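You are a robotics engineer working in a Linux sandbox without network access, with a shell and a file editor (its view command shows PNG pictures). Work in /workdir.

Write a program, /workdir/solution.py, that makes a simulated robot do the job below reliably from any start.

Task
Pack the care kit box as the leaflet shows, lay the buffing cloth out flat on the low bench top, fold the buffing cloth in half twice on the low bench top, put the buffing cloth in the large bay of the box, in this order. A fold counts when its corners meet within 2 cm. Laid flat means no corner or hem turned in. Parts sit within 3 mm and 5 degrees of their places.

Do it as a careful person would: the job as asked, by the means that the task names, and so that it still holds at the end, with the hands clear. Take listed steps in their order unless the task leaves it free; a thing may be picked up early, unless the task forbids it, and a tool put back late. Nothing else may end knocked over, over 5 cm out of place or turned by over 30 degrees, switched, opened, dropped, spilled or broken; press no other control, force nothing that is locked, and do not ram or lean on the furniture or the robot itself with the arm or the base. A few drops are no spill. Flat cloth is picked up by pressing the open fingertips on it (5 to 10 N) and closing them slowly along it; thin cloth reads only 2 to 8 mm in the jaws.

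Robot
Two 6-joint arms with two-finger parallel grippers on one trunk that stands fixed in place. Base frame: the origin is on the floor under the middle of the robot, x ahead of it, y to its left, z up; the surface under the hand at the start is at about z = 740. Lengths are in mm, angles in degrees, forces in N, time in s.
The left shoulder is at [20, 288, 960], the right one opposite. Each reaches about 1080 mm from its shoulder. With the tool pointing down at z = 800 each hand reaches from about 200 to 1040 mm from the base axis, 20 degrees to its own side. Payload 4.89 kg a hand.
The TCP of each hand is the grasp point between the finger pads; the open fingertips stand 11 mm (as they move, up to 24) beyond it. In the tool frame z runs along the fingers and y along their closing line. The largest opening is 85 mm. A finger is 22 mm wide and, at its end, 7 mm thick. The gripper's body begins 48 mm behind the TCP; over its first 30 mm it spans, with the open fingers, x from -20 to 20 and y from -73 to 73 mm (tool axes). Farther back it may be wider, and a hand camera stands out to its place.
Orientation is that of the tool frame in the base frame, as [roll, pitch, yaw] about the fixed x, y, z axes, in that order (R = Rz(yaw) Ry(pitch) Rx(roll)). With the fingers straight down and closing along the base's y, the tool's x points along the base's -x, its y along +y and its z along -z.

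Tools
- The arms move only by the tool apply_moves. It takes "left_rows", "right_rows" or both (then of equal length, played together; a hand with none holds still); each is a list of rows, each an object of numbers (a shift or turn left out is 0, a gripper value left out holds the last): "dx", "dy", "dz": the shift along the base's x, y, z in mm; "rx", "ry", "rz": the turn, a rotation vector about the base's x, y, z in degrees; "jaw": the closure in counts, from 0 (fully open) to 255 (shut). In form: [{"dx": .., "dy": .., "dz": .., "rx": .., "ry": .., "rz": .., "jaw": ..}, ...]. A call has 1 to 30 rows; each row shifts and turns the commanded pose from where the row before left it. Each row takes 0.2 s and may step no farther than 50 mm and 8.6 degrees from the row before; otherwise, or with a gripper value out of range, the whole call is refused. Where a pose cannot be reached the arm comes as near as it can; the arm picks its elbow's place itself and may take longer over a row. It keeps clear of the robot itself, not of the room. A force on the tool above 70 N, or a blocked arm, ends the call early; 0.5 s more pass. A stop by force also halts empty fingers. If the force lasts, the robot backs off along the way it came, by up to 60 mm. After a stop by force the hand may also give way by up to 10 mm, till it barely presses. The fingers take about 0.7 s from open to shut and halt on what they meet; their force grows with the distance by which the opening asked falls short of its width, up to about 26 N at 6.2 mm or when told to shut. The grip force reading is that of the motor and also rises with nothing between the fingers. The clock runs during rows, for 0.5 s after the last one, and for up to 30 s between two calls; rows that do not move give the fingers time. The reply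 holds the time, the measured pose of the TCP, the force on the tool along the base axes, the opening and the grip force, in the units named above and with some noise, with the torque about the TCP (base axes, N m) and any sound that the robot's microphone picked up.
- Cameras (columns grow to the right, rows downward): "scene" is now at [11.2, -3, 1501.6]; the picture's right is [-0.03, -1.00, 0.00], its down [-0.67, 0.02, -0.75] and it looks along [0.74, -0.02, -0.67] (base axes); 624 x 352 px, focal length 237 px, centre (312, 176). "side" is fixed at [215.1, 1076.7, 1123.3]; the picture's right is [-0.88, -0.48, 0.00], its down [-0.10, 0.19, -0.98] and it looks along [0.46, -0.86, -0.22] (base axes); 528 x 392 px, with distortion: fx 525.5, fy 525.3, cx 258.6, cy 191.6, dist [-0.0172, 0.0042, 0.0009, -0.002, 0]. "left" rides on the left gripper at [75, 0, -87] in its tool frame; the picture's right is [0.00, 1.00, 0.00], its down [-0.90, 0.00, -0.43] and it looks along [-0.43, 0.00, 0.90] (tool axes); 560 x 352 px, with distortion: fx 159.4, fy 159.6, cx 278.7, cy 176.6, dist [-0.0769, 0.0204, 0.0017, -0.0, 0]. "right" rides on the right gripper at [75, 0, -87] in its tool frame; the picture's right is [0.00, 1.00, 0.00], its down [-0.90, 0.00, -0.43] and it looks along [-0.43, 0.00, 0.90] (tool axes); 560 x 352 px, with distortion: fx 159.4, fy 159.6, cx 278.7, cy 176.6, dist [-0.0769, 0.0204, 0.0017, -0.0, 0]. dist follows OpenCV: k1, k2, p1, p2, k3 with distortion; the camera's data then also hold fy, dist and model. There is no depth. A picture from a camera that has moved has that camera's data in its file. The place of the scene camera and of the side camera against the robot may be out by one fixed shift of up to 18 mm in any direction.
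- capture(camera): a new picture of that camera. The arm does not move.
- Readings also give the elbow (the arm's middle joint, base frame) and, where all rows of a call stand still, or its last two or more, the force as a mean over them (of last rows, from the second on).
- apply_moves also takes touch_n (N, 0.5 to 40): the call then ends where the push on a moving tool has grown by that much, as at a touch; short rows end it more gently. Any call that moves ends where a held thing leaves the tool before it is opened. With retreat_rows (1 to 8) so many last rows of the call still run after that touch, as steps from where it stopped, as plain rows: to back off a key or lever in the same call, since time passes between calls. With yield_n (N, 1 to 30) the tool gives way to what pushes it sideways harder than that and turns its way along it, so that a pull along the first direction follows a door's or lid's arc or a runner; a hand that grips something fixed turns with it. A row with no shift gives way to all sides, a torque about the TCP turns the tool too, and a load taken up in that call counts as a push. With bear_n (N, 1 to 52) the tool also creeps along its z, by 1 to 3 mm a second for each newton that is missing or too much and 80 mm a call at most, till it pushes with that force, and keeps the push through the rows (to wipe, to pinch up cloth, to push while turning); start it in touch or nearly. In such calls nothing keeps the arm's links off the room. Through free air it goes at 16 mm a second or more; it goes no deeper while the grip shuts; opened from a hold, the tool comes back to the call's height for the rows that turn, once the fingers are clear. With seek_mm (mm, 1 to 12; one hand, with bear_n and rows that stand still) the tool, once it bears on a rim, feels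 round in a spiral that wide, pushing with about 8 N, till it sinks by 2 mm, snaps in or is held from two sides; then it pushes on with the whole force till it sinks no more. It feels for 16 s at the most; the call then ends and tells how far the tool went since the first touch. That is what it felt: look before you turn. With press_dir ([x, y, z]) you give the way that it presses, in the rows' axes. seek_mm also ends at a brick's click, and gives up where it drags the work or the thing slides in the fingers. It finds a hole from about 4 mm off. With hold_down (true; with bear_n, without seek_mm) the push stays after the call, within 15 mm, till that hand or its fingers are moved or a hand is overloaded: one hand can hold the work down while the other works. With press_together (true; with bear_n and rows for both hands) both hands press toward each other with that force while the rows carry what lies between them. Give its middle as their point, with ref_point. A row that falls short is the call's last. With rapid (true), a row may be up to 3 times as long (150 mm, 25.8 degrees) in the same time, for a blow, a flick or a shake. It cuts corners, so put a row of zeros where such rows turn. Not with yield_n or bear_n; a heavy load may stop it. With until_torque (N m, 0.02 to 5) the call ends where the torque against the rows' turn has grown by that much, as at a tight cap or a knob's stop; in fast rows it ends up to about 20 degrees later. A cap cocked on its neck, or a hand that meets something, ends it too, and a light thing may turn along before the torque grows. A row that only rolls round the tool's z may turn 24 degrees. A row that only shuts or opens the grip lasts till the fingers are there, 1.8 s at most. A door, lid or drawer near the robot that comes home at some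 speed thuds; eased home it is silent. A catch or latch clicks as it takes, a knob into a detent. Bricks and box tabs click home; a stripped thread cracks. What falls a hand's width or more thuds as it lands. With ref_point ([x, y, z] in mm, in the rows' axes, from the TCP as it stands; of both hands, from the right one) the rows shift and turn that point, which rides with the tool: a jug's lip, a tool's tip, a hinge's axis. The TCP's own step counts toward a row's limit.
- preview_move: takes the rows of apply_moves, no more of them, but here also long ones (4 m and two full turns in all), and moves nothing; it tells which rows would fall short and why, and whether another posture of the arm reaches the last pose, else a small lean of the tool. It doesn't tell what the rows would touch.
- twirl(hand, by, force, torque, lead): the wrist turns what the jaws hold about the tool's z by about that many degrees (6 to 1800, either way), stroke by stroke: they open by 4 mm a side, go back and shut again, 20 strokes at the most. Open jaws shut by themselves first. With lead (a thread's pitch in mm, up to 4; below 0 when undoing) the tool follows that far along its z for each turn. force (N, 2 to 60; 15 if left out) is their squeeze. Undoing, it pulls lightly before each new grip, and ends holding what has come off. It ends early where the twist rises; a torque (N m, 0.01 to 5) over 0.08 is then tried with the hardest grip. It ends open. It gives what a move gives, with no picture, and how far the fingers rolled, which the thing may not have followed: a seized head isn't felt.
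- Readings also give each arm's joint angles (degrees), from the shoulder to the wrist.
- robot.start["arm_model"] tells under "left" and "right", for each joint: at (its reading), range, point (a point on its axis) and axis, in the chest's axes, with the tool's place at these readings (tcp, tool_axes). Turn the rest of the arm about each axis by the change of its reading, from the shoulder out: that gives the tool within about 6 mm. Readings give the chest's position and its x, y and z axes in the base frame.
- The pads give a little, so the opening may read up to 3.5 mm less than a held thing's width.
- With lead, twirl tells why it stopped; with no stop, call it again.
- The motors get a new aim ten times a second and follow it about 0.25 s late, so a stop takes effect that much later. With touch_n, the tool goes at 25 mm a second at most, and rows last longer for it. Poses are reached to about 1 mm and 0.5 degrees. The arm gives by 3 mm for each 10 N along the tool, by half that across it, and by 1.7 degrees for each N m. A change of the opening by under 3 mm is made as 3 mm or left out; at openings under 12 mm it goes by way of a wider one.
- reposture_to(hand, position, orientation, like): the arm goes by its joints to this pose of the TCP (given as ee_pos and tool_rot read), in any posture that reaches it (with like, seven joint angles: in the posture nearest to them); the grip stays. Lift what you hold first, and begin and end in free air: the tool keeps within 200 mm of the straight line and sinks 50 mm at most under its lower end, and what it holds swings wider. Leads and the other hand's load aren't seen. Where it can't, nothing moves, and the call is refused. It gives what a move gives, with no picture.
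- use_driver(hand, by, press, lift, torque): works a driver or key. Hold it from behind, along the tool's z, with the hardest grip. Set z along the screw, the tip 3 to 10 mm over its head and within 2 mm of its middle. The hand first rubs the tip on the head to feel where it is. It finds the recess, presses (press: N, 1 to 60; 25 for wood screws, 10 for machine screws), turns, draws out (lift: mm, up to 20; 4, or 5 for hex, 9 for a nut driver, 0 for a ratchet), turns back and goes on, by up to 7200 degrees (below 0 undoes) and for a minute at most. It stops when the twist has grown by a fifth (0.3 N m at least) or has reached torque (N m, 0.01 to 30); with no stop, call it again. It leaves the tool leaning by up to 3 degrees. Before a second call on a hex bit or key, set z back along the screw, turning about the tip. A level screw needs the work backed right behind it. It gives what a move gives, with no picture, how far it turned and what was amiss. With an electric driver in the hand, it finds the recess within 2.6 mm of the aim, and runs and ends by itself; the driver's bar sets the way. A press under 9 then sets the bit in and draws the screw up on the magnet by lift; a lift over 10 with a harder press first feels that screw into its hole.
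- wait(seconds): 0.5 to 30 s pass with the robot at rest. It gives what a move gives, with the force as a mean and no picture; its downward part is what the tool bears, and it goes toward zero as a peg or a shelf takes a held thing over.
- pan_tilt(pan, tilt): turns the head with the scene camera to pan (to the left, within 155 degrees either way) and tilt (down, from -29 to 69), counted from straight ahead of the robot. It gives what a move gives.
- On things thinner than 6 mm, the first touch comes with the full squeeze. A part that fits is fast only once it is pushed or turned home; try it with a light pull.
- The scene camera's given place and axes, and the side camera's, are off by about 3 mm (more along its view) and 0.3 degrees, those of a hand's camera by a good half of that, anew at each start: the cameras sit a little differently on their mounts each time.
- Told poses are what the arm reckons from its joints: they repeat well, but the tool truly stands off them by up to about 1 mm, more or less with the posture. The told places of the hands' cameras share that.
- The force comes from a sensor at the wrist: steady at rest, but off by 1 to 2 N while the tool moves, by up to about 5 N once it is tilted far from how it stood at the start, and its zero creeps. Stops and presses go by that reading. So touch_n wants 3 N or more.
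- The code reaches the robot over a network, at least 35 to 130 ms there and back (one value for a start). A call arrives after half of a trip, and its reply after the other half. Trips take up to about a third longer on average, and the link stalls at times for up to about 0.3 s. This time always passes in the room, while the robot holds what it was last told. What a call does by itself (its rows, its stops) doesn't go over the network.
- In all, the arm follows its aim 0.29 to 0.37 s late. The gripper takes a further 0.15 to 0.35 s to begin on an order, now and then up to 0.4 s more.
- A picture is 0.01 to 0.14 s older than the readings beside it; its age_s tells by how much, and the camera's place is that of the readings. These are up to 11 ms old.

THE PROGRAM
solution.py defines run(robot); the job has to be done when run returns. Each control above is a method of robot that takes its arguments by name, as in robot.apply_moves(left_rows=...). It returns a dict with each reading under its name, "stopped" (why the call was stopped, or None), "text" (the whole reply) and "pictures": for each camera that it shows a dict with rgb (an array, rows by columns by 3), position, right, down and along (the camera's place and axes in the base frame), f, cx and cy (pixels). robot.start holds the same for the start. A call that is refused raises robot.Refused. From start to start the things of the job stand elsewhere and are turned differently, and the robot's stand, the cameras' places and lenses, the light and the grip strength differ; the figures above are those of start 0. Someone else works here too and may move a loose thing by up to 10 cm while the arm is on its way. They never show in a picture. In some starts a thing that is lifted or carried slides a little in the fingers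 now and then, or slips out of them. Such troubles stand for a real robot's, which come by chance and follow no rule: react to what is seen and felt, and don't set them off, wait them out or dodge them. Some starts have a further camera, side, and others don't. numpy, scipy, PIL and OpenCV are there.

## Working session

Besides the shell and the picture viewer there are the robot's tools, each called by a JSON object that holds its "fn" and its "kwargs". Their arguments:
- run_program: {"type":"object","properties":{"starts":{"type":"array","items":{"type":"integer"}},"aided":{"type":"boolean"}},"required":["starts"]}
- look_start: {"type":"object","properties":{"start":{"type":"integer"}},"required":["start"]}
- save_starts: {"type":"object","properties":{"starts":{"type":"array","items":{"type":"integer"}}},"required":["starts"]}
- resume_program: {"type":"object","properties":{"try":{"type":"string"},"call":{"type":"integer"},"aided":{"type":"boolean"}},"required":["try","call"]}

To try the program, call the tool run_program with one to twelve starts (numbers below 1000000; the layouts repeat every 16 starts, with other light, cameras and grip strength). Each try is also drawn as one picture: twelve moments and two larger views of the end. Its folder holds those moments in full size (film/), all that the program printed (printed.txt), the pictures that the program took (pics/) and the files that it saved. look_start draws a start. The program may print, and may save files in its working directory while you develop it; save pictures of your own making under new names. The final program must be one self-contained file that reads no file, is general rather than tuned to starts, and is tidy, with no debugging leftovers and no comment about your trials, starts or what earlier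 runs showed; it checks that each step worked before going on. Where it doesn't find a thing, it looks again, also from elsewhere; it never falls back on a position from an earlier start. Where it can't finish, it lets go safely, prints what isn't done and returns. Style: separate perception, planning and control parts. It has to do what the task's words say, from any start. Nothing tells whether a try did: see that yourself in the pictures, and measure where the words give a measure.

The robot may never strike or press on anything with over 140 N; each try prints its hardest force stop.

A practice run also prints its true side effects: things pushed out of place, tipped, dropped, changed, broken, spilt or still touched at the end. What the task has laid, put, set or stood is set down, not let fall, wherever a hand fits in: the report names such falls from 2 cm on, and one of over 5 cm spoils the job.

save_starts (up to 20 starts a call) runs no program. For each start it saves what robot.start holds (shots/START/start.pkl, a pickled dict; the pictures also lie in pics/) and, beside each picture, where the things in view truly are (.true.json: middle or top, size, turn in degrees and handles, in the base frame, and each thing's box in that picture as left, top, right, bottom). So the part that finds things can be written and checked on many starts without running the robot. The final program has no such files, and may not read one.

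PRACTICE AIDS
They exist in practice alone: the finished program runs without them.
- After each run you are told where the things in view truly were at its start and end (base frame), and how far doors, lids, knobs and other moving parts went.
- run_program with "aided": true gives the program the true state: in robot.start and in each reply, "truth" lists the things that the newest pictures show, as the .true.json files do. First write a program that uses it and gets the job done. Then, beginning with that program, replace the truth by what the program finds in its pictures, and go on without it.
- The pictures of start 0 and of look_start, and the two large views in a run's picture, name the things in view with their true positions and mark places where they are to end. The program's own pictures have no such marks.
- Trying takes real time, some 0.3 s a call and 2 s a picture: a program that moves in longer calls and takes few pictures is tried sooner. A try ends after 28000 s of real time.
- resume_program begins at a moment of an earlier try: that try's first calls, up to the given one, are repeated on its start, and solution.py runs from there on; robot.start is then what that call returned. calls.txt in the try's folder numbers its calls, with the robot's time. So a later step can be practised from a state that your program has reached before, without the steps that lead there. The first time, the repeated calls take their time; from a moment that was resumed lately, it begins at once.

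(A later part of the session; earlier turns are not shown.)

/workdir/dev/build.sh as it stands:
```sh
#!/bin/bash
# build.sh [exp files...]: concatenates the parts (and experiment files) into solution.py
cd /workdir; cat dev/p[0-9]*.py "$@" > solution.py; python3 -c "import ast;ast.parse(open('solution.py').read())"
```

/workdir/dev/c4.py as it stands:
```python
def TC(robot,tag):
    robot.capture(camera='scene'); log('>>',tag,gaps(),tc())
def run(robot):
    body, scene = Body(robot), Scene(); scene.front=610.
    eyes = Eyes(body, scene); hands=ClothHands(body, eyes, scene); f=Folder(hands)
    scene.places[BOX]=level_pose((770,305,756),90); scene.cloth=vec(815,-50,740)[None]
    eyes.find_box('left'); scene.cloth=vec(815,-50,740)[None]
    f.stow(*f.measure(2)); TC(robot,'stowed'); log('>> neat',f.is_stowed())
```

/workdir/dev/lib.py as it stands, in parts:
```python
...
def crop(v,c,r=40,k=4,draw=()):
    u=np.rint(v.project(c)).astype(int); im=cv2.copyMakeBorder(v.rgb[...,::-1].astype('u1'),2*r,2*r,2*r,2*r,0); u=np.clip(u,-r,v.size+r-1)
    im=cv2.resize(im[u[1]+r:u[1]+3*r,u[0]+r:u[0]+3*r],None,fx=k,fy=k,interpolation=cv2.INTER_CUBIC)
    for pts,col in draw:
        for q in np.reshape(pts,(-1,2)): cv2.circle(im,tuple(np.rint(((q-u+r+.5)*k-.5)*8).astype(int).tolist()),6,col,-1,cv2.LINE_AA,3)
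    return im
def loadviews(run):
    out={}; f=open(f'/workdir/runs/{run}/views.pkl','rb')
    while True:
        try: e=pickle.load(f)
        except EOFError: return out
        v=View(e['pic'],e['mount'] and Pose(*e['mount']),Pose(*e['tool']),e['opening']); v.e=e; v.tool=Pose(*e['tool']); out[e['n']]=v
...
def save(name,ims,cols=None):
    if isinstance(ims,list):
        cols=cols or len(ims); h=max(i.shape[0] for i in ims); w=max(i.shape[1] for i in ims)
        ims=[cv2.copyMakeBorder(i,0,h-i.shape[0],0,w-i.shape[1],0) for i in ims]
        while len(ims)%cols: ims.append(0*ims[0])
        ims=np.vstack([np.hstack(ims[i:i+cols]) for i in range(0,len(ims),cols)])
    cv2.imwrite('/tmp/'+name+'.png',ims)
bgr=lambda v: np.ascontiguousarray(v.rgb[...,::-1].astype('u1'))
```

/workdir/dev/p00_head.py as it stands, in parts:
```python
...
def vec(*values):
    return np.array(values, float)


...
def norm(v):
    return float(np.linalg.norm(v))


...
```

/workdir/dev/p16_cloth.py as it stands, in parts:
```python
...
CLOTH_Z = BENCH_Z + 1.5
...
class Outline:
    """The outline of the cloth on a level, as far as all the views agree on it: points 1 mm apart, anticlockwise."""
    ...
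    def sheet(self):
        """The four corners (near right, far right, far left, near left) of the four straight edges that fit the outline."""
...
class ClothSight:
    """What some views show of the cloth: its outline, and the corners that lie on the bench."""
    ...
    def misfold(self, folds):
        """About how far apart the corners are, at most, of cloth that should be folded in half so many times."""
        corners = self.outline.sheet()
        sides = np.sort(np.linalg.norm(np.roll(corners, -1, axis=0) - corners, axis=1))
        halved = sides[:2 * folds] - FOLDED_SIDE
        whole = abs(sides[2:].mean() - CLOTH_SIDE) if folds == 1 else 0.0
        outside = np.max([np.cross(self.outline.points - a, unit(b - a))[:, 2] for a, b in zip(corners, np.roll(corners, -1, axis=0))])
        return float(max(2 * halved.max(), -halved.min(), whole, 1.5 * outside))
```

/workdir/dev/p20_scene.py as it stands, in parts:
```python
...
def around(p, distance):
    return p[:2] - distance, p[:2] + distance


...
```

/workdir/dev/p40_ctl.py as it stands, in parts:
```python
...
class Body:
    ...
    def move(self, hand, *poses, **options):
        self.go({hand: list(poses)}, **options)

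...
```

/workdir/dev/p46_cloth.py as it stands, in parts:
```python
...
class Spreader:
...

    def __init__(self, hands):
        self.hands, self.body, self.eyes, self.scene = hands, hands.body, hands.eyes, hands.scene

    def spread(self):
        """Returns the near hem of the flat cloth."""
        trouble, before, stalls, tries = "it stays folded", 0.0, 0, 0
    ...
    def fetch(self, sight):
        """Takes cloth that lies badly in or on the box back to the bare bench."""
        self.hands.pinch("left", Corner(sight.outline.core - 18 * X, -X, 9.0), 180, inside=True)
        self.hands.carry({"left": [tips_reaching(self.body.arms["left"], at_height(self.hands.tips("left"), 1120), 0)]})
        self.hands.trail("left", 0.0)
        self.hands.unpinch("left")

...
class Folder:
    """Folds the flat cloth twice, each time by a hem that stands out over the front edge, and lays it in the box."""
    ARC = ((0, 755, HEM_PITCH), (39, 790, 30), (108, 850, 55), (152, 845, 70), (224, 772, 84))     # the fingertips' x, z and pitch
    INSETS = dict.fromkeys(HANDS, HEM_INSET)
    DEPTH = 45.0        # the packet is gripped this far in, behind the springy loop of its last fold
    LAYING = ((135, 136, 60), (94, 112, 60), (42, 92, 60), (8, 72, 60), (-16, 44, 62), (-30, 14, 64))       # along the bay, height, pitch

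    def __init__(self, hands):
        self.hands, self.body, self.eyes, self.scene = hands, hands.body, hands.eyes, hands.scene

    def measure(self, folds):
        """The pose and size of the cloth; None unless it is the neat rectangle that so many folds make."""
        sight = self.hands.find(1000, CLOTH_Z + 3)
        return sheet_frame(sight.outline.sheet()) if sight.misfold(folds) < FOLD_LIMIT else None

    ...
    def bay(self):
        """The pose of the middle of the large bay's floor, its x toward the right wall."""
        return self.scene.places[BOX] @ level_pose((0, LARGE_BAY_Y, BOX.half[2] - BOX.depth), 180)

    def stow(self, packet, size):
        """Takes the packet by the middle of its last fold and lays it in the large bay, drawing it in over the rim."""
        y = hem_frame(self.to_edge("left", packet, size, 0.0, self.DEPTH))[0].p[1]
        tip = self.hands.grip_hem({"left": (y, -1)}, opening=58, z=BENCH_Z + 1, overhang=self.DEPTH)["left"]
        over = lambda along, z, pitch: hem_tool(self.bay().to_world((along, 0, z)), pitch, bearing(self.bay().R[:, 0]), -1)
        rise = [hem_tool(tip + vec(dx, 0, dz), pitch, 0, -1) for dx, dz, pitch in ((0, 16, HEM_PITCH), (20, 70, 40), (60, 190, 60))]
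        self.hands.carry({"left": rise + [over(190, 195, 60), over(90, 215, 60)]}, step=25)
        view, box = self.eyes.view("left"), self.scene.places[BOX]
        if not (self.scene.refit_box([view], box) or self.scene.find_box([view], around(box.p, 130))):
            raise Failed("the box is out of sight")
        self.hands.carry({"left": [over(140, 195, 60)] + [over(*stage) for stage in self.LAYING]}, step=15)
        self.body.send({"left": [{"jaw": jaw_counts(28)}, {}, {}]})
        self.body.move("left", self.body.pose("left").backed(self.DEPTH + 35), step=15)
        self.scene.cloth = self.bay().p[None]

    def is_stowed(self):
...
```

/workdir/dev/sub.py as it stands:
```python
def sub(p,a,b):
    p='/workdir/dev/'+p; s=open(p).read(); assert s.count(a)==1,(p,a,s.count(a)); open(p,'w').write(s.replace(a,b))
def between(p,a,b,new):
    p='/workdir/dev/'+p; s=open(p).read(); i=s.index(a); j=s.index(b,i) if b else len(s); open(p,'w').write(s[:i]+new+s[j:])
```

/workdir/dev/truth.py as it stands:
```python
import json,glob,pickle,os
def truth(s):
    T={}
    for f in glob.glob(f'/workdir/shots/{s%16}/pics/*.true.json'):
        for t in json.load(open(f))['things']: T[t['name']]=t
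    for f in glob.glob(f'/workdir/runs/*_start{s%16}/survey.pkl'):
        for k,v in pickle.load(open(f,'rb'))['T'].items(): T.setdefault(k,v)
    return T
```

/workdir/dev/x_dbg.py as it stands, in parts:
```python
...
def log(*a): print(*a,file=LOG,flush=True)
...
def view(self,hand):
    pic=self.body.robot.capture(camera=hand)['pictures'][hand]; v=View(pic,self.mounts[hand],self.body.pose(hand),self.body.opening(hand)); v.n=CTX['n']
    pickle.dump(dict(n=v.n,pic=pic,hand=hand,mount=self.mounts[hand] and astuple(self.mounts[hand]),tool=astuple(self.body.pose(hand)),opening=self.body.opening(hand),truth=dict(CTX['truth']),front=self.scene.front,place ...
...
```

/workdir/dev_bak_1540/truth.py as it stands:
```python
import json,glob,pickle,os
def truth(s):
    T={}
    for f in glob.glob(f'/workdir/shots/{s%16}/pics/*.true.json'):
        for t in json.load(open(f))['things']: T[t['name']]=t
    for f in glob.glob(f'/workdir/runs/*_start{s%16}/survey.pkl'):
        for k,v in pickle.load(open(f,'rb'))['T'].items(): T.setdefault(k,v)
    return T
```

{"fn": "resume_program", "kwargs": {"try": "039_start10", "call": 157, "aided": true}}

```text
start 10: the program ran to its end; ended at 360 s after 15 calls; force stops 0; side effects: none; picture: runs/040_start10/film.png
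truly, at the start (base frame, mm): care kit box middle [818.0, 86.0, 756.0], turned 104.0 degrees; box divider middle [665.0, -489.0, 765.0], turned -89.0 degrees; well rack middle [735.0, -489.0, 767.0], turned -89.0 degrees; board oil bottle middle [876.0, -378.0, 794.0], turned 96.0 degrees; beeswax tin middle [936.0, -362.0, 765.0], turned -133.0 degrees; wax applicator middle [859.0, -517.0, 776.0], turned 0.0 degrees; sanding cork middle [991.0, -463.0, 753.0], turned -92.0 degrees; buffing cloth middle [845.0, -198.0, 760.0], its own corners [[735.0, -223.0, 741.0], [832.0, -228.0, 741.0], [947.0, -107.0, 741.0], [826.0, -246.0, 745.0]], 19% lying open; low bench top top [1010.0, -150.0, 740.0], turned -90.0 degrees; large bay of the box top [848.0, 93.0, 746.0], turned 104.0 degrees; care kit job board middle [790.0, -488.0, 750.0], turned -89.0 degrees
truly, at the end (base frame, mm): care kit box middle [771.0, 306.0, 756.0], turned 90.0 degrees; box divider middle [665.0, -489.0, 765.0], turned -89.0 degrees; well rack middle [735.0, -489.0, 767.0], turned -89.0 degrees; board oil bottle middle [876.0, -378.0, 794.0], turned 96.0 degrees; beeswax tin middle [936.0, -362.0, 765.0], turned -133.0 degrees; wax applicator middle [859.0, -517.0, 776.0], turned 0.0 degrees; sanding cork middle [991.0, -463.0, 753.0], turned -92.0 degrees; buffing cloth middle [642.0, -3.0, 737.0], its own corners [[711.0, -78.0, 741.0], [713.0, -59.0, 741.0], [706.0, -73.0, 745.0], [701.0, -74.0, 745.0]], 23% lying open; low bench top top [1010.0, -150.0, 740.0], turned -90.0 degrees; large bay of the box top [802.0, 306.0, 746.0], turned 90.0 degrees; care kit job board middle [790.0, -488.0, 750.0], turned -89.0 degrees
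CRASH <run_path>.Failed: the cloth's hem is not at the edge
```

```bash
cd /workdir; R=$(ls -d runs/* | tail -1); echo $R; cut -c1-200 $R/log.txt
```

```text
runs/040_start10
   . 1 331.8 l[845.1 304.3 939.6] o85.1/0 F[0.6 -0.5 0.7]  
   view 2 left [769 304 1025]
refit_box True sup 0.97/149 [769.0 304.8 750.0] yaw 89.74 tilt 0.0 TRUE [771 306 756] y90 t0 (0.1s)
   . 3 334.9 l[470.3 469.2 979.9] o85.1/0 F[1.2 -0.6 -0.4]  
   . 4 338.7 r[889.8 -102.9 912.2] o84.7/0 F[-0.3 0.3 -0.1]  
   view 5 right [814 -102 1000]
   . 6 340.6 r[893.0 -29.0 920.3] o84.7/0 F[0.2 -0.8 -0.8]  
   view 7 right [815 2 1000]
find close (0.6s)
misfold 2 5.3 GAPS [4 8 9 13 16 18] TRUE [894 -118 741] [895 -100 741] [891 -112 745] [887 -113 745] top 763 open 0.26 (0.0s)
measure [815.0 -47.2 744.5] yaw 5.39 tilt 0.0 size [143.6 145.6] (0.6s)
   . 8 345.1 r[469.2 -540.5 978.7] o84.7/0 F[0.1 -0.4 -0.1]  
   . 9 348.8 l[814.4 -47.6 883.3] o85.1/0 F[1.0 -0.7 -0.3]  
   . 10 350.4 l[814.2 -47.0 777.0] o85.1/0 F[0.9 -0.6 0.3]  
   . 11 352.4 l[814.3 -47.0 754.0] o85.1/0 F[1.4 -1.3 1.2] T[0.19 0.17 -0.01] {'touch_n': 3} stopped in row 1 (left hand): the force on the tool changed by as much as was asked; the c
   . 12 356.3 l[638.1 0.2 753.1] o85.1/1 F[2.9 -0.4 4.5] {'bear_n': 5, 'press_dir': [0, 0, -1]} 
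   . 13 358.0 l[637.1 -0.0 820.5] o85.1/0 F[1.7 -0.9 -0.5]  
slide  (0.1s)
   . 14 359.8 l[611.1 0.5 848.9] o85.1/0 F[0.8 -0.2 -0.1]  
   view 15 left [536 1 935]
!! end_at_edge FAILED the cloth's hem is not at the edge
!! stow FAILED the cloth's hem is not at the edge
Traceback (most recent call last):
  File "solution.py", line 2311, in run
    try: _run(Spy(robot))
         ~~~~^^^^^^^^^^^^
  File "solution.py", line 2261, in run
    f.stow(*f.measure(2)); TC(robot,'stowed'); log('>> neat',f.is_stowed())
    ~~~~~~^^^^^^^^^^^^^^^
  File "solution.py", line 2287, in g
    try: r=f(*a,**k)
           ~^^^^^^^^
  File "solution.py", line 2204, in stow
    y = hem_frame(self.to_edge("left", packet, size, 0.0, self.DEPTH))[0].p[1]
                  ~~~~~~~~~~~~^^^^^^^^^^^^^^^^^^^^^^^^^^^^^^^^^^^^^^^
  File "solution.py", line 2191, in to_edge
    return {h: self.hands.end_at_edge(view, end, SIDES[h] * HEM_INSET, overhang) for h, end in sheet_ends(goal, size).items()}
               ~~~~~~~~~~~~~~~~~~~~~~^^^^^^^^^^^^^^^^^^^^^^^^^^^^^^^^^^^^^^^^^^^
  File "solution.py", line 2287, in g
    try: r=f(*a,**k)
           ~^^^^^^^^
  File "solution.py", line 2013, in end_at_edge
    raise Failed("the cloth's hem is not at the edge")
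<run_path>.Failed: the cloth's hem is not at the edge
```

```bash
cd /workdir; cat > /tmp/v.py <<'E'
exec(open('/workdir/dev/lib.py').read())
V=loadviews('040_start10'); v=V[15]
o=Outline([v],around(vec(565,0,741),140),CLOTH_Z-4); print(o.points.min(0),o.points.max(0),o.sure.mean())
for y in (-55,0,55): print(y,o.points[np.abs(o.points[:,1]-y)<8,0].min())
print(v.e['truth']['buffing cloth'])
f=cv2.imread('/workdir/runs/040_start10/film.png'); print(f.shape)
save('out',[cv2.resize(bgr(v),None,fx=1.5,fy=1.5),f[600:,:640]],2)
E
python3 /tmp/v.py; ls runs/040_start10/film
```

```text
[576.55342399 -76.5        737.5       ] [704.5         72.49007854 737.5       ] 0.678030303030303
-55 581.5097430164215
0 577.6540503428716
55 577.5
{'name': 'buffing cloth', 'centre': [642.0, -3.0, 737.0], 'corners': [[705.0, 70.0, 758.0], [585.0, 74.0, 718.0], [591.0, -75.0, 712.0], [711.0, -78.0, 741.0]], 'top_z': 762.0, 'own_corners': [[711.0, -78.0, 741.0], [713.0, -59.0, 741.0], [706.0, -73.0, 745.0], [701.0, -74.0, 745.0]], 'lies_open': 0.23}
(1000, 1280, 3)
00_0s.png
01_19s.png
02_44s.png
03_64s.png
04_82s.png
05_111s.png
06_137s.png
07_177s.png
08_212s.png
09_251s.png
10_320s.png
11_360s.png
```

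View /tmp/out.png

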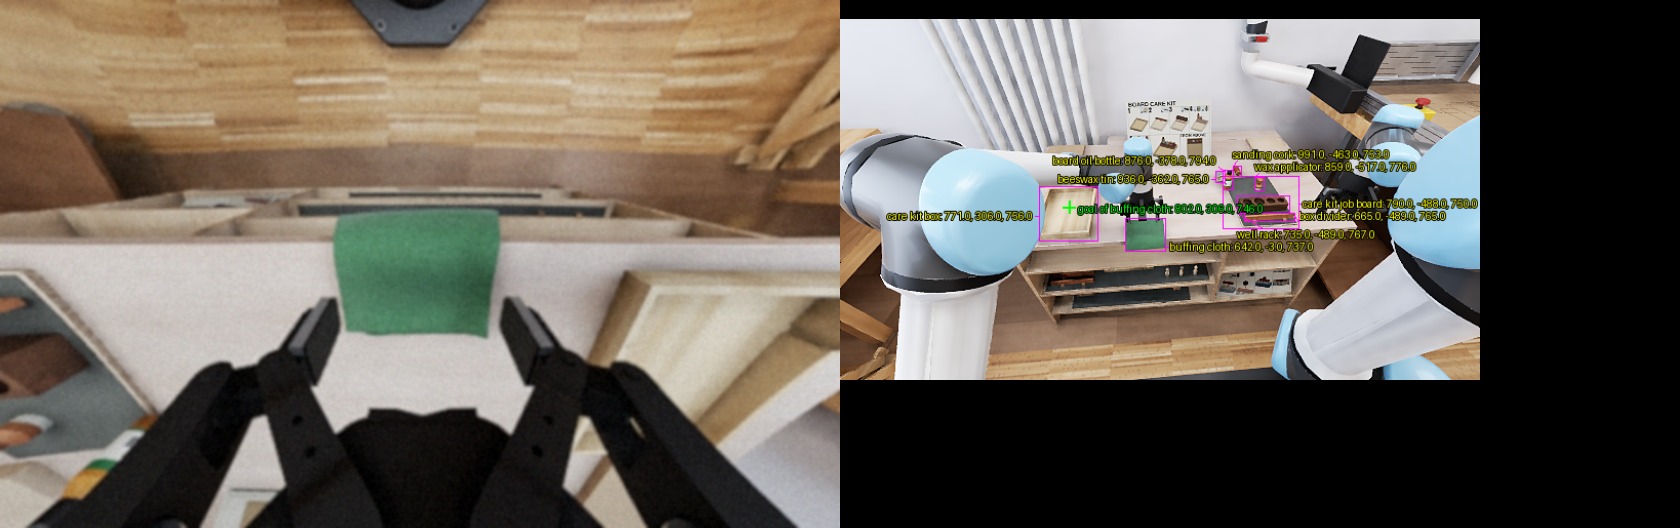

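```bash
cd /workdir/dev; cat > /tmp/ed.py <<'E'
from sub import *
sub('p46_cloth.py','DEPTH = 45.0 ','DEPTH = 33.0 ')
sub('p46_cloth.py','((135, 136, 60), (94, 112, 60), (42, 92, 60), (8, 72, 60), (-16, 44, 62), (-30, 14, 64))','((135, 147, 60), (94, 123, 60), (36, 100, 60), (-1, 78, 60), (-27, 48, 63), (-42, 14, 67))')
sub('c4.py',"    f.stow(*f.measure(2))","""    G=hands.grip_hem
    def g(*a,**k):
        TC(robot,'before grip'); log(CTX['truth']['buffing cloth']['corners']); r=G(*a,**k); TC(robot,'gripped'); eyes.view('left'); return r
    hands.grip_hem=g
    f.stow(*f.measure(2))""")
E
python3 - < /tmp/ed.py; cd ..; dev/build.sh dev/c4.py dev/x_dbg.py dev/x_clog.py
```

```text
(no output)
```

{"fn": "resume_program", "kwargs": {"try": "039_start10", "call": 157, "aided": true}}

```text
start 10: the program ran to its end; ended at 392 s after 32 calls; force stops 0; side effects: none; picture: runs/041_start10/film.png
truly, at the start (base frame, mm): care kit box middle [818.0, 86.0, 756.0], turned 104.0 degrees; box divider middle [665.0, -489.0, 765.0], turned -89.0 degrees; well rack middle [735.0, -489.0, 767.0], turned -89.0 degrees; board oil bottle middle [876.0, -378.0, 794.0], turned 96.0 degrees; beeswax tin middle [936.0, -362.0, 765.0], turned -133.0 degrees; wax applicator middle [859.0, -517.0, 776.0], turned 0.0 degrees; sanding cork middle [991.0, -463.0, 753.0], turned -92.0 degrees; buffing cloth middle [845.0, -198.0, 760.0], its own corners [[735.0, -223.0, 741.0], [832.0, -228.0, 741.0], [947.0, -107.0, 741.0], [826.0, -246.0, 745.0]], 19% lying open; low bench top top [1010.0, -150.0, 740.0], turned -90.0 degrees; large bay of the box top [848.0, 93.0, 746.0], turned 104.0 degrees; care kit job board middle [790.0, -488.0, 750.0],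 turned -89.0 degrees
truly, at the end (base frame, mm): care kit box middle [771.0, 306.0, 756.0], turned 90.0 degrees; box divider middle [665.0, -489.0, 765.0], turned -89.0 degrees; well rack middle [735.0, -489.0, 767.0], turned -89.0 degrees; board oil bottle middle [876.0, -378.0, 794.0], turned 96.0 degrees; beeswax tin middle [936.0, -362.0, 765.0], turned -133.0 degrees; wax applicator middle [859.0, -517.0, 776.0], turned 0.0 degrees; sanding cork middle [991.0, -463.0, 753.0], turned -92.0 degrees; buffing cloth middle [800.0, 308.0, 752.0], its own corners [[727.0, 244.0, 747.0], [742.0, 238.0, 747.0], [729.0, 242.0, 751.0], [729.0, 246.0, 751.0]], 22% lying open; low bench top top [1010.0, -150.0, 740.0], turned -90.0 degrees; large bay of the box top [802.0, 306.0, 746.0], turned 90.0 degrees; mdf backing board middle [1130.0, 400.0, 749.0], turned -90.0 degrees; care kit job board middle [790.0, -488.0, 750.0], turned -89.0 degrees
```

```bash
cd /workdir; R=$(ls -d runs/* | tail -1); echo $R; tail -n +17 $R/log.txt | cut -c1-200
```

```text
runs/041_start10
   . 13 359.9 l[648.5 0.2 819.2] o85.1/0 F[1.2 -0.6 -0.7]  
slide  (0.1s)
   . 14 361.7 l[622.9 -0.1 849.6] o85.1/0 F[1.2 -0.7 -0.1]  
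   view 15 left [547 0 936]
end_at_edge exp [577 73] 135 f0.0 seen [584 69] 135 f0.0 TRUE [723 -78 741] [725 -59 741] [718 -72 745] [713 -73 745] top 763 open 0.24 (0.0s)
end_at_edge exp [577 -73] -135 f0.0 seen [585 -74] -135 f0.0 TRUE [723 -78 741] [725 -59 741] [718 -72 745] [713 -73 745] top 763 open 0.24 (0.0s)
>> before grip GAPS [5 9 12 15 19 19] TRUE [723 -78 741] [725 -59 741] [718 -72 745] [713 -73 745] top 763 open 0.24
[[715.0, 69.0, 758.0], [588.0, 74.0, 730.0], [589.0, -75.0, 727.0], [723.0, -78.0, 741.0]]
   . 17 366.2 l[532.5 -3.1 761.2] o58.5/0 F[1.1 0.0 -1.2]  
   . 18 367.9 l[586.0 -2.9 747.5] o58.5/0 F[1.2 -0.3 -1.2]  
   . 19 369.9 l[583.7 -3.0 748.1] o4.9/43 F[-2.3 -0.1 -0.9]  
grip_hem y-2 o4.9/43 (0.0s)
>> gripped GAPS [5 8 11 16 20 20] TRUE [712 -80 741] [715 -60 741] [708 -74 745] [703 -75 745] top 761 open 0.22
   view 21 left [500 -79 774]
   . 22 376.6 l[802.5 226.3 974.8] o4.6/43 F[0.3 0.4 0.3]  
   . 23 377.5 l[802.5 226.3 974.8] o4.6/42 F[0.8 -0.1 -0.2]  
   view 24 left [727 271 1049]
refit_box True sup 0.88/156 [769.5 303.3 749.7] yaw 89.74 tilt 0.0 TRUE [771 306 756] y90 t0 (0.1s)
   . 25 383.9 l[800.9 355.6 776.1] o4.6/43 F[1.1 -0.8 -0.6]  
   . 26 385.8 l[800.9 355.6 776.1] o29.3/0 F[1.0 -0.5 -1.0]  
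   . 27 387.8 l[800.7 382.7 838.3] o29.3/0 F[0.6 -1.0 -0.7]  
stow t=388 (0.5s)
>> stowed GAPS [4 5 5 14 16 16] TRUE [727 244 747] [742 238 747] [729 242 751] [729 246 751] top 771 open 0.22
   . 29 390.0 l[875.5 251.3 912.8] o84.7/0 F[0.9 -0.9 -0.4]  
   view 30 left [800 252 999]
   . 31 391.6 l[876.0 356.0 913.4] o84.7/0 F[1.0 -1.2 -0.4]  
   view 32 left [800 356 999]
find close (0.6s)
misfold 2 21.4 GAPS [4 5 5 14 16 16] TRUE [727 244 747] [742 238 747] [729 242 751] [729 246 751] top 771 open 0.22 (0.0s)
is_stowed True (0.6s)
>> neat True
```

```bash
cd /workdir; cat > /tmp/v.py <<'E'
exec(open('/workdir/dev/lib.py').read())
V=loadviews('041_start10')
s=ClothSight([V[30],V[32]],((540,-480),(1110,480)),752); c=s.outline.sheet(); print(c.round(),np.round(np.linalg.norm(np.roll(c,-1,0)-c,axis=1)))
save('out',[crop(V[21],vec(600,0,745),100,2),crop(V[24],vec(800,230,900),100,2),crop(V[30],vec(800,305,750),66,3),crop(V[32],vec(800,305,750),66,3)],4)
E
python3 /tmp/v.py
```

```text
[[729. 242. 752.]
 [872. 243. 752.]
 [874. 368. 752.]
 [726. 364. 752.]] [143. 125. 148. 122.]
```

View /tmp/out.png

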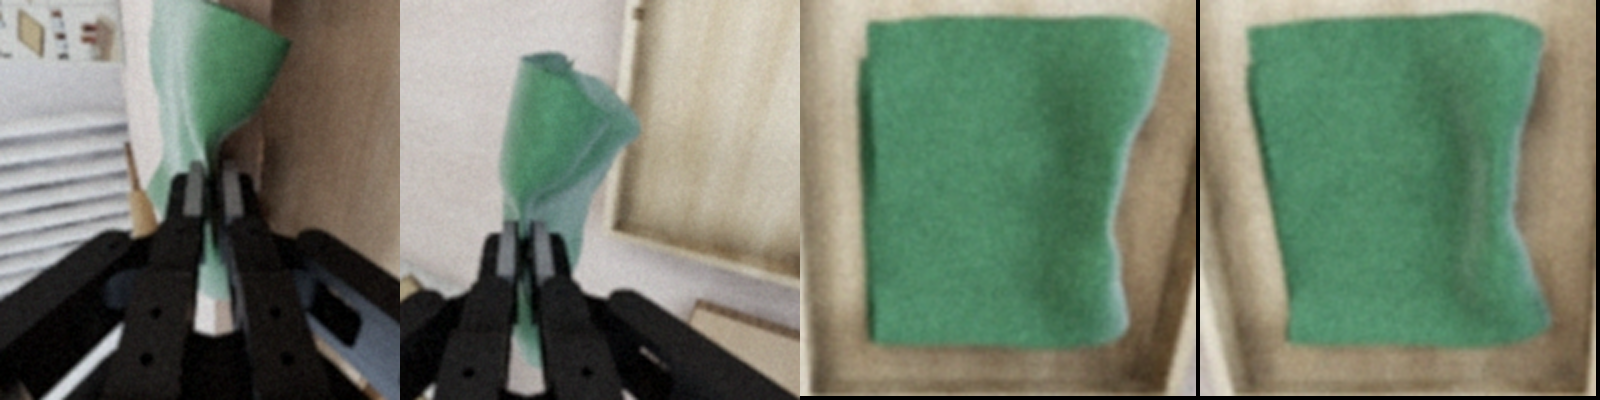

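```bash
cd /workdir/dev; cat > /tmp/ed.py <<'E'
from sub import *
sub('p46_cloth.py','''        self.scene.cloth = self.bay().p[None]
''','''        self.body.move("left", over(*self.PATS[0], 90), jaw=0)
        self.body.move("left", *(over(*pat, 90) for pat in self.PATS), step=7)
        self.scene.cloth = self.bay().p[None]
''')
sub('p46_cloth.py','''
    def __init__(self, hands):
        self.hands, self.body, self.eyes, self.scene = hands, hands.body, hands.eyes, hands.scene

    def measure''','''    PATS = ((-30, 50), (-30, 6), (-36, 22), (-56, 24), (-56, 7), (-56, 70))

    def __init__(self, hands):
        self.hands, self.body, self.eyes, self.scene = hands, hands.body, hands.eyes, hands.scene

    def measure''')
sub('p16_cloth.py','-halved.min(), whole','-0.7 * halved.min(), whole')
E
python3 - < /tmp/ed.py; cd ..
cat dev/brief.sh; grep -n -E 'lower|sight|plan_move|take|press_home|FAILED|DONE' runs/031_start2/log.txt | grep -n -A44 -m1 'plan_move divider fit' | cut -c1-190
```

```text
#!/bin/bash
# brief.sh run : short digest of a packing log
grep -E '^(lower|plan_move|!!|press_home|pack|calibrate|fit_in|hand_over|set_down|Traceback)|left the tool' runs/$1/log.txt | sed -E 's/ \([0-9.]+s\)$//; s/ hold .*//' | cut -c1-${2:-130}
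9:232:plan_move divider fit tool [650.7 -197.0 772.3] z[0.01 -0.00 -1.00] x[-0.00 -1.00 0.00] open 28 hold [0.0 0.0 18.9] goal [700.3 86.9 758.9] yaw -89.79 tilt 0.0 (0.1s)
10-239:take [-0.53 0.00 18.91][0.14 -0.07 0.07] (0.1s)
11-245:sight seat [700.8 87.2 759.1] yaw 90.22 tilt 0.0 rel [0.79 -0.42 50.97] 0.11 (0.1s)
12-249:sight seat [700.7 87.2 759.1] yaw 90.22 tilt 0.0 rel [0.59 -0.45 51.00] 0.13 (0.2s)
13-254:sight seat [700.8 86.7 759.1] yaw 90.26 tilt 0.0 rel [1.09 -0.54 31.20] 0.19 (0.2s)
14-259:sight seat [700.8 86.7 759.1] yaw 90.25 tilt 0.0 rel [1.16 -0.54 31.26] 0.18 (0.1s)
15-264:sight seat [700.8 86.7 759.1] yaw 90.26 tilt 0.0 rel [1.72 -0.58 31.20] 0.17 (0.1s)
16-270:lower divider False off [0.99 -0.86 12.70] (0.0s)
17-275:sight seat [701.2 88.5 759.2] yaw 89.89 tilt 0.0 rel [-2.04 -0.29 30.49] -0.03 (0.1s)
18-280:sight seat [701.3 88.5 759.2] yaw 89.90 tilt 0.0 rel [-1.70 0.89 30.88] -0.17 (0.1s)
19-285:sight seat [701.1 90.3 759.2] yaw 89.59 tilt 0.0 rel [-1.89 0.35 31.14] 0.53 (0.2s)
20-290:sight seat [701.0 91.7 759.2] yaw 89.27 tilt 0.0 rel [-1.91 0.47 31.41] 0.37 (0.1s)
21-294:lower divider False off [-0.64 0.56 13.23] (0.0s)
22-299:sight seat [700.6 95.3 759.2] yaw 88.60 tilt 0.0 rel [-5.68 -0.19 31.26] 0.94 (0.1s)
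23-304:sight seat [700.4 98.9 759.2] yaw 87.98 tilt 0.0 rel [-3.77 0.03 32.06] 0.35 (0.1s)
24-309:sight seat [700.7 102.5 759.2] yaw 87.24 tilt 0.0 rel [-3.76 -0.61 32.24] 0.59 (0.1s)
25-314:sight seat [700.6 107.3 759.2] yaw 86.40 tilt 0.0 rel [-3.82 -0.77 31.55] 0.59 (0.1s)
26-318:lower divider False off [-0.28 -1.25 12.71] (0.0s)
27-323:sight seat [700.2 113.5 759.2] yaw 85.30 tilt 0.0 rel [-6.38 -1.86 30.76] 1.16 (0.1s)
28-328:sight seat [699.8 117.9 759.1] yaw 84.54 tilt 0.0 rel [-3.66 -0.57 31.16] 0.84 (0.1s)
29-333:sight seat [699.7 122.6 759.2] yaw 83.69 tilt 0.0 rel [-3.88 0.42 30.65] 0.78 (0.1s)
30-338:sight seat [700.0 126.6 759.2] yaw 83.01 tilt 0.0 rel [-3.66 -0.21 31.30] 0.63 (0.1s)
31-342:lower divider False off [0.11 0.19 12.50] (0.0s)
32-347:sight seat [699.8 132.8 759.2] yaw 81.88 tilt 0.0 rel [-5.90 -0.65 31.87] 1.29 (0.1s)
33-352:sight seat [700.0 136.1 759.1] yaw 81.27 tilt 0.0 rel [-3.73 0.03 31.07] 0.43 (0.1s)
34-357:sight seat [700.6 139.2 759.1] yaw 80.74 tilt 0.0 rel [-3.83 -0.48 31.14] 0.50 (0.1s)
35-362:sight seat [700.6 142.7 759.1] yaw 80.10 tilt 0.0 rel [-3.76 -0.46 31.51] 0.57 (0.1s)
36-366:lower divider False off [-0.49 0.54 12.63] (0.0s)
37-371:sight seat [700.5 148.6 759.1] yaw 79.00 tilt 0.0 rel [-5.77 -0.88 31.23] 1.20 (0.1s)
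38-376:sight seat [701.1 152.5 759.2] yaw 78.31 tilt 0.0 rel [-3.76 -0.73 31.14] 0.75 (0.1s)
39-381:sight seat [701.8 155.4 759.2] yaw 77.71 tilt 0.0 rel [-3.70 -0.90 31.35] 0.45 (0.1s)
40-386:sight seat [702.1 159.2 759.2] yaw 77.00 tilt 0.0 rel [-3.76 -0.99 30.85] 0.73 (0.1s)
41-390:lower divider False off [0.47 -0.44 12.62] (0.0s)
42-395:sight seat [702.5 163.2 759.1] yaw 76.29 tilt 0.0 rel [-3.83 -1.02 30.49] 0.32 (0.1s)
43-400:sight seat [702.5 164.4 759.1] yaw 76.21 tilt 0.0 rel [0.11 -0.53 31.23] 0.18 (0.1s)
44-405:sight seat [702.6 165.2 759.2] yaw 76.10 tilt 0.0 rel [0.13 -0.64 31.30] 0.31 (0.1s)
45-410:sight seat [702.5 166.0 759.2] yaw 75.98 tilt 0.0 rel [0.19 -0.82 31.49] 0.47 (0.1s)
46-414:lower divider False off [1.62 0.08 12.27] (0.0s)
47-419:sight seat [702.4 169.6 759.3] yaw 75.47 tilt 0.0 rel [-2.24 -0.96 30.43] 0.46 (0.1s)
48-424:sight seat [702.1 169.9 759.2] yaw 75.52 tilt 0.0 rel [-1.69 -0.46 31.02] 0.22 (0.1s)
49-427:lower divider False off [-2.18 -0.79 12.42] (0.0s)
50-467:plan_move divider fit tool [649.5 -114.5 771.7] z[0.02 0.00 -1.00] x[-0.01 1.00 0.00] open 28 hold [0.0 0.0 18.9] goal [702.4 89.2 758.9] yaw 90.36 tilt 0.0 (0.1s)
51-474:take [0.11 0.00 18.24][0.03 -0.19 0.02] (0.1s)
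52-480:sight seat [702.1 88.2 759.0] yaw 90.48 tilt 0.0 rel [1.40 0.39 50.05] -0.15 (0.2s)
53-484:sight seat [702.1 88.2 759.1] yaw 90.47 tilt 0.0 rel [1.28 0.39 50.02] -0.14 (0.1s)
```

```bash
cd /workdir; sed -n '240,292p' runs/031_start2/log.txt | cut -c1-210
```

```text
   . 172 364.1 r[650.3 -197.1 787.5] o8.1/31 F[-0.4 -0.6 -1.0]  
   . 173 370.2 r[700.9 88.3 829.0] o8.1/30 F[-1.0 -0.7 -0.2]  
   view 174 right [702 163 918]
check_hold [-0.38 0.19 18.91][0.14 -0.07 -0.03] sup 1.00/18 (0.0s)
refit_box True sup 1.00/136 [768.8 87.4 756.1] yaw 90.22 tilt 0.0 TRUE [769 88 756] y90 t0 (0.1s)
sight seat [700.8 87.2 759.1] yaw 90.22 tilt 0.0 rel [0.79 -0.42 50.97] 0.11 (0.1s)
   view 175 right [702 163 918]
check_hold [-0.55 0.13 18.91][0.14 -0.07 -0.05] sup 1.00/18 (0.0s)
refit_box True sup 0.98/133 [768.7 87.4 756.1] yaw 90.22 tilt 0.0 TRUE [769 88 756] y90 t0 (0.1s)
sight seat [700.7 87.2 759.1] yaw 90.22 tilt 0.0 rel [0.59 -0.45 51.00] 0.13 (0.2s)
   . 176 371.8 r[700.7 88.3 809.2] o8.1/31 F[-1.7 -0.7 0.3]  
   view 177 right [702 163 898]
check_hold [-0.54 0.57 18.90][0.14 -0.06 -0.14] sup 0.89/16 (0.0s)
refit_box True sup 1.00/125 [768.8 87.0 756.1] yaw 90.26 tilt 0.0 TRUE [769 88 756] y90 t0 (0.1s)
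sight seat [700.8 86.7 759.1] yaw 90.26 tilt 0.0 rel [1.09 -0.54 31.20] 0.19 (0.2s)
   . 178 373.2 r[700.8 88.3 809.2] o8.1/31 F[-1.6 -0.5 0.0]  
   view 179 right [702 163 898]
check_hold [-0.45 0.48 18.89][0.14 -0.05 -0.13] sup 0.89/16 (0.0s)
refit_box True sup 1.00/125 [768.8 87.0 756.1] yaw 90.25 tilt 0.0 TRUE [769 88 756] y90 t0 (0.1s)
sight seat [700.8 86.7 759.1] yaw 90.25 tilt 0.0 rel [1.16 -0.54 31.26] 0.18 (0.1s)
   . 180 374.5 r[700.8 88.3 809.2] o8.1/31 F[-1.5 -0.8 0.3]  
   view 181 right [702 163 898]
check_hold [0.11 0.47 18.88][0.14 -0.04 -0.13] sup 0.94/15 (0.0s)
refit_box True sup 1.00/125 [768.8 87.0 756.2] yaw 90.26 tilt 0.0 TRUE [769 88 756] y90 t0 (0.1s)
sight seat [700.8 86.7 759.1] yaw 90.26 tilt 0.0 rel [1.72 -0.58 31.20] 0.17 (0.1s)
   . 182 375.9 r[700.8 87.0 809.1] o8.1/31 F[-1.1 -0.9 0.3]  
   . 183 377.3 r[701.3 87.3 803.2] o8.1/31 F[-1.3 -0.5 -0.7] T[0.06 -0.18 -0.01] {'touch_n': 3} stopped in row 4 (right hand): the force on the tool changed by as much as was asked; the 
   . 184 380.4 r[700.9 87.9 802.0] o8.1/31 F[-0.6 -0.5 -0.3]  
   . 185 381.7 r[700.9 87.8 796.2] o8.1/31 F[-1.4 0.2 3.1] {'touch_n': 4} 
   . 186 383.1 r[701.1 87.7 790.7] o8.1/31 F[-0.2 -0.4 0.8] T[0.04 -0.09 0.01] {'touch_n': 6} stopped in row 4 (right hand): the force on the tool changed by as much as was asked; the 
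lower divider False off [0.99 -0.86 12.70] (0.0s)
   . 187 384.6 r[701.0 86.9 808.6] o8.1/31 F[-0.4 -0.5 -0.7]  
   view 188 right [703 162 898]
check_hold [-0.50 0.41 18.89][0.14 -0.05 0.04] sup 1.00/19 (0.0s)
refit_box True sup 1.00/127 [769.2 88.4 756.3] yaw 89.89 tilt 0.0 TRUE [769 89 756] y90 t0 (0.1s)
sight seat [701.2 88.5 759.2] yaw 89.89 tilt 0.0 rel [-2.04 -0.29 30.49] -0.03 (0.1s)
   . 189 386.0 r[699.9 88.5 809.0] o8.1/31 F[-1.6 -2.2 -1.0]  
   view 190 right [702 163 898]
check_hold [-1.78 0.42 18.89][0.14 -0.06 0.17] sup 0.83/15 (0.0s)
refit_box True sup 0.99/125 [769.3 88.3 756.3] yaw 89.90 tilt 0.0 TRUE [769 89 756] y90 t0 (0.1s)
sight seat [701.3 88.5 759.2] yaw 89.90 tilt 0.0 rel [-1.70 0.89 30.88] -0.17 (0.1s)
   . 191 387.3 r[700.3 90.1 809.3] o8.1/31 F[-0.8 -2.7 0.4]  
   view 192 right [701 164 899]
check_hold [-1.90 0.32 18.90][0.14 -0.06 0.18] sup 0.83/15 (0.0s)
refit_box True sup 1.00/126 [769.1 89.8 756.3] yaw 89.59 tilt 0.0 TRUE [769 90 756] y89 t0 (0.1s)
sight seat [701.1 90.3 759.2] yaw 89.59 tilt 0.0 rel [-1.89 0.35 31.14] 0.53 (0.2s)
   . 193 388.7 r[700.0 91.8 809.5] o8.1/31 F[-0.6 -2.4 0.4]  
   view 194 right [702 166 899]
check_hold [-2.15 0.41 18.90][0.14 -0.06 0.16] sup 1.00/18 (0.0s)
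refit_box True sup 0.99/126 [769.0 90.8 756.2] yaw 89.27 tilt 0.0 TRUE [769 92 756] y89 t0 (0.1s)
sight seat [701.0 91.7 759.2] yaw 89.27 tilt 0.0 rel [-1.91 0.47 31.41] 0.37 (0.1s)
   . 195 390.0 r[700.0 93.2 808.8] o8.1/31 F[-1.4 -2.9 0.6]  
   . 196 391.8 r[700.1 93.6 796.2] o8.1/32 F[-0.3 -3.1 1.1] {'touch_n': 3} 
```

```bash
cd /workdir; for s in 0 1 2 3 4 5 9 13; do echo "== $s"; grep -E '^(sight|lower|plan_move (divider|rack) fit)' runs/031_start$s/log.txt | awk '/plan_move/{printf "\n%s: ",$2} /^sight/{match($0,/rel \[[^]]*\] [-0-9.]+/); s=substr($0,RSTART+4,RLENGTH-4); if (n<60) printf "%s ",s; n++} /^lower/{printf "=> %s %s %s %s %s | ",$2,$3,$5,$6,$7; if ($2!="divider" && $2!="rack") exit}' | cut -c1-900; echo; done
```

```text
== 0

divider: [-1.42 0.05 50.32] 0.08 [-1.47 0.06 50.33] 0.05 [-0.12 -0.47 30.39] 0.32 => divider True [0.58 -0.35 -0.82] | 
rack: [-1.04 -0.61 51.16] 0.10 [-0.90 -0.73 51.32] 0.08 [-0.19 -0.22 31.31] 0.08 => rack True [0.29 -0.44 12.51] | 
rack: [0.42 0.59 50.92] -0.20 [0.36 0.86 50.81] -0.17 [0.36 0.27 31.13] -0.19 => rack True [0.15 0.17 5.93] | [0.10 -0.50 39.17] 0.02 [-0.01 -0.58 39.17] -0.01 [1.25 0.61 22.19] -0.14 [0.04 -0.49 22.00] -0.03 => bottle True [0.11 -0.59 0.81] | 

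== 1

== 2

divider: [0.79 -0.42 50.97] 0.11 [0.59 -0.45 51.00] 0.13 [1.09 -0.54 31.20] 0.19 [1.16 -0.54 31.26] 0.18 [1.72 -0.58 31.20] 0.17 => divider False [0.99 -0.86 12.70] | [-2.04 -0.29 30.49] -0.03 [-1.70 0.89 30.88] -0.17 [-1.89 0.35 31.14] 0.53 [-1.91 0.47 31.41] 0.37 => divider False [-0.64 0.56 13.23] | [-5.68 -0.19 31.26] 0.94 [-3.77 0.03 32.06] 0.35 [-3.76 -0.61 32.24] 0.59 [-3.82 -0.77 31.55] 0.59 => divider False [-0.28 -1.25 12.71] | [-6.38 -1.86 30.76] 1.16 [-3.66 -0.57 31.16] 0.84 [-3.88 0.42 30.65] 0.78 [-3.66 -0.21 31.30] 0.63 => divider False [0.11 0.19 12.50] | [-5.90 -0.65 31.87] 1.29 [-3.73 0.03 31.07] 0.43 [-3.83 -0.48 31.14] 0.50 [-3.76 -0.46 31.51] 0.57 => divider False [-0.49 0.54 12.63] | [-5.77 -0.88 31.23] 1.20 [-3.76 -0.73 31.14] 0.75 [-3.70 -0.90 31.35] 0.45 [-3.76 -0.99 30.85] 0.73 => divider False [0.47 -0.44 12.62] | [-3.83 -1.02 30.49] 0.32 [0.11 -0.53 31.23] 0.1
divider: [1.40 0.39 50.05] -0.15 [1.28 0.39 50.02] -0.14 [0.22 -0.74 31.65] -0.19 [0.26 -0.71 31.73] -0.22 [0.25 -0.68 31.75] -0.23 => divider True [0.31 -0.86 -0.35] | 
rack: [-0.68 -0.55 51.04] 0.38 [-0.71 -0.46 51.20] 0.37 [-0.91 -0.13 30.79] 0.41 [-0.86 -0.04 30.88] 0.38 [-0.82 -0.00 30.93] 0.36 => rack True [-0.52 -0.11 6.13] | [-0.03 -0.67 38.02] -0.11 [-0.03 -0.69 38.06] -0.11 [0.77 0.15 21.37] -0.26 [-0.05 0.04 21.70] 0.24 => bottle True [0.14 -0.36 1.30] | 

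== 3

divider: [1.55 0.60 51.17] 0.32 [1.47 0.46 51.24] 0.40 [0.57 0.18 31.25] -0.08 => divider True [0.92 -0.08 0.04] | 
rack: [0.12 -0.73 50.74] 0.29 [0.11 -0.70 50.84] 0.32 [0.22 0.59 31.18] 0.33 => rack True [0.41 0.09 6.98] | [0.43 0.75 38.16] 0.12 [0.42 0.75 38.18] 0.13 [0.32 -0.28 20.69] 0.17 => bottle True [0.32 -0.28 -0.01] | 

== 4

divider: 
divider: 
divider: [0.77 0.28 50.96] -0.14 [0.69 0.36 51.00] -0.12 [0.41 0.49 30.72] 0.47 [0.63 0.53 30.70] -0.07 [0.56 0.53 30.71] -0.05 => divider False [0.60 0.42 12.31] | [1.91 0.07 31.59] 0.01 [0.26 0.80 31.77] 0.31 => divider False [0.43 0.26 11.78] | [1.52 -0.24 32.08] -0.09 [-0.15 0.06 31.12] -0.15 [-0.16 0.03 31.11] -0.15 [-0.16 0.02 31.10] -0.16 => divider False [-0.40 0.31 12.01] | [2.39 -0.77 30.61] -0.48 [0.25 -0.44 30.43] -0.06 => divider False [0.55 -0.34 11.73] | [2.28 -0.17 30.95] -0.28 [-0.12 -0.14 30.89] -0.28 => divider False [-0.56 -0.60 12.09] | [2.38 -1.13 30.80] -0.75 [0.51 -0.14 30.69] 0.04 => divider False [0.70 -0.28 11.89] | [2.44 -0.10 30.18] -0.21 [1.14 0.03 30.81] -0.17 => divider False [1.77 0.18 11.63] | [1.74 0.42 31.08] 0.01 [-0.11 -0.39 30.20] -0.36 [-0.30 -0.56 31.12] -0.47 [-0.26 -0.46 31.11] -0.42 => divider False [-1.91 0.31 11.73] | 
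divider: [0.54 0.41 51.07] 0.22 [0.59 0.32 51.05] 0.32 [0.43 0.47 30.84] 0.01 => divider True [0.32 -0.11 -0.46] | 
rack: 
rack: [0.68 0.14 50.74] 0.07 [0.68 -0.83 50.74] 0.10 [0.71 0.34 30.39] -0.03 [0.69 0.11 30.44] 0.02 [0.68 0.18 30.47] 0.02 => rack True [0.87 -0.13 6.07] | [1.23 0.37 38.47] 0.08 [0.93 0.42 38.49] 0.08 [-0.05 -0.09 21.04] 0.04 => bottle True [0.56 -0.51 1.25] | 

== 5

divider: 
divider: [-0.15 -1.06 50.23] 0.22 [-0.30 -1.13 50.22] 0.30 [-0.32 -0.04 30.68] 0.50 [-0.29 -0.07 30.63] -0.02 => divider True [-0.54 -0.48 -0.27] | 
rack: [-2.09 0.74 47.08] -0.07 [-2.16 0.66 47.03] -0.05 [-1.13 0.16 31.51] -0.08 [-1.22 0.21 31.67] -0.08 [-0.37 0.27 31.11] 0.04 => rack True [-0.67 -0.03 1.61] | [-0.31 -0.66 38.46] -0.25 [-0.30 -0.54 38.46] -0.25 [-0.23 -0.33 21.47] -0.33 => bottle True [0.63 -0.34 0.47] | 

== 9

divider: [1.01 0.05 49.44] 0.03 [1.00 0.10 49.41] 0.08 [0.08 -0.07 31.98] 0.02 => divider True [0.20 0.01 1.09] | 
rack: [1.81 -0.38 51.25] -0.13 [1.79 -0.49 51.27] -0.12 [-0.47 0.01 30.72] 0.38 [-0.44 0.06 30.74] 0.38 [-0.46 0.03 30.77] 0.37 => rack True [-0.67 0.23 6.47] | [-0.48 1.15 38.73] 0.15 [-0.58 1.13 38.75] 0.15 [-0.78 0.06 21.96] 0.16 [-0.72 0.02 22.05] 0.19 [-0.78 0.06 22.09] 0.19 => bottle True [-0.51 -0.04 0.90] | 

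== 13

divider: [0.12 -1.85 51.07] 0.35 [-1.70 -1.91 51.09] 0.46 [0.19 0.28 30.92] -0.01 => divider True [0.56 0.41 3.52] | 
rack: 
rack: [0.21 0.69 50.75] -0.06 [0.10 0.67 50.68] -0.03 [-0.04 -0.02 31.16] -0.04 => rack True [-0.04 -0.31 5.76] | [0.50 -1.07 38.58] 0.11 [0.40 -1.29 38.58] 0.06 [0.86 -0.08 21.96] 0.12 [0.72 0.03 21.75] 0.11 [0.71 -0.07 21.74] 0.14 => bottle True [0.68 -0.26 0.94] | 
```

```bash
cd /workdir; for s in 0 2 3 4 5 9 13; do echo "== $s"; awk '/^sight/{b=""} /^   \./{z=$6; sub(/]/,"",z); t=($0~/stopped/)?"*":""; k=($0~/seek/)?"seek":""; b=b" "z t k} /^lower/{print $2,$3,$7,":",b; b=""}' runs/031_start$s/log.txt | awk '!($1=="divider" && $2=="False" && n++>1)'; done
```

```text
== 0
divider True -0.82] :  812.3* 811.9 803.9 787.0
rack True 12.51] :  811.6* 810.4 804.6 801.3*
rack True 5.93] :  806.5 794.6
bottle True 0.81] :  837.0 831.5*
tin True -0.84] :  821.8 815.6
applicator True 2.00] :  834.4 830.5*
cork True 0.19] :  830.3 824.7
== 2
divider False 12.70] :  809.1 803.2* 802.0 796.2 790.7*
divider False 13.23] :  808.8 796.2 791.3*
divider True -0.35] :  809.2 802.6* 801.6 794.0 777.1
rack True 6.13] :  819.1 814.4* 813.2 806.7 794.3
bottle True 1.30] :  836.7 831.9*
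tin True -0.24] :  822.4 816.1*
applicator True 2.14] :  835.8 831.1*
cork True -0.33] :  846.1 837.2* 835.8 829.5 823.8
== 3
divider True 0.04] :  803.7* 802.4 795.9 778.4
rack True 6.98] :  805.6 794.8
bottle True -0.01] :  836.4 830.1*
tin True -0.65] :  839.1 822.0 816.1*
applicator True 1.87] :  850.3 842.7* 841.6 835.3 830.3*
cork True -0.36] :  837.5* 836.4 829.9 824.7
== 4
divider False 12.31] :  802.4* 801.9 795.3 790.1*
divider False 11.78] :  803.2* 802.7 795.2 789.5*
divider True -0.46] :  802.3* 801.6 794.8 777.4
rack True 6.07] :  818.6 806.6 794.2
bottle True 1.25] :  844.1* 843.0 836.4 832.1*
tin True -0.03] :  822.4 816.9
applicator True 1.47] :  834.8 830.5*
cork True 4.01] :  845.8 843.4* 842.9 842.4* 828.3seek 828.1*
== 5
divider True -0.27] :  805.4 787.0
rack True 1.61] :  810.8 794.3
bottle True 0.47] :  837.8 831.6
tin False 13.55] :  830.1* 830.1 830.1* 829.9seek
tin False 13.29] :  838.1 829.9* 829.9 829.9* 829.7seek
tin False 13.40] :  830.0* 829.9 830.0* 829.8seek
== 9
divider True 1.09] :  795.3 779.2
rack True 6.47] :  819.3 806.5 795.0
bottle True 0.90] :  852.2 836.8 831.4*
tin True -1.05] :  838.8 823.0 815.8
applicator True 1.71] :  834.4 829.6*
cork True -1.01] :  829.9 823.0
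== 13
divider True 3.52] :  807.3* 806.1 799.6 782.4*
rack True 5.76] :  806.4 794.6
bottle True 0.94] :  852.3 836.7 831.5*
tin True -0.57] :  839.1 823.5 816.6
applicator True 1.19] :  835.5 829.8*
cork True -1.52] :  830.0 822.8
```

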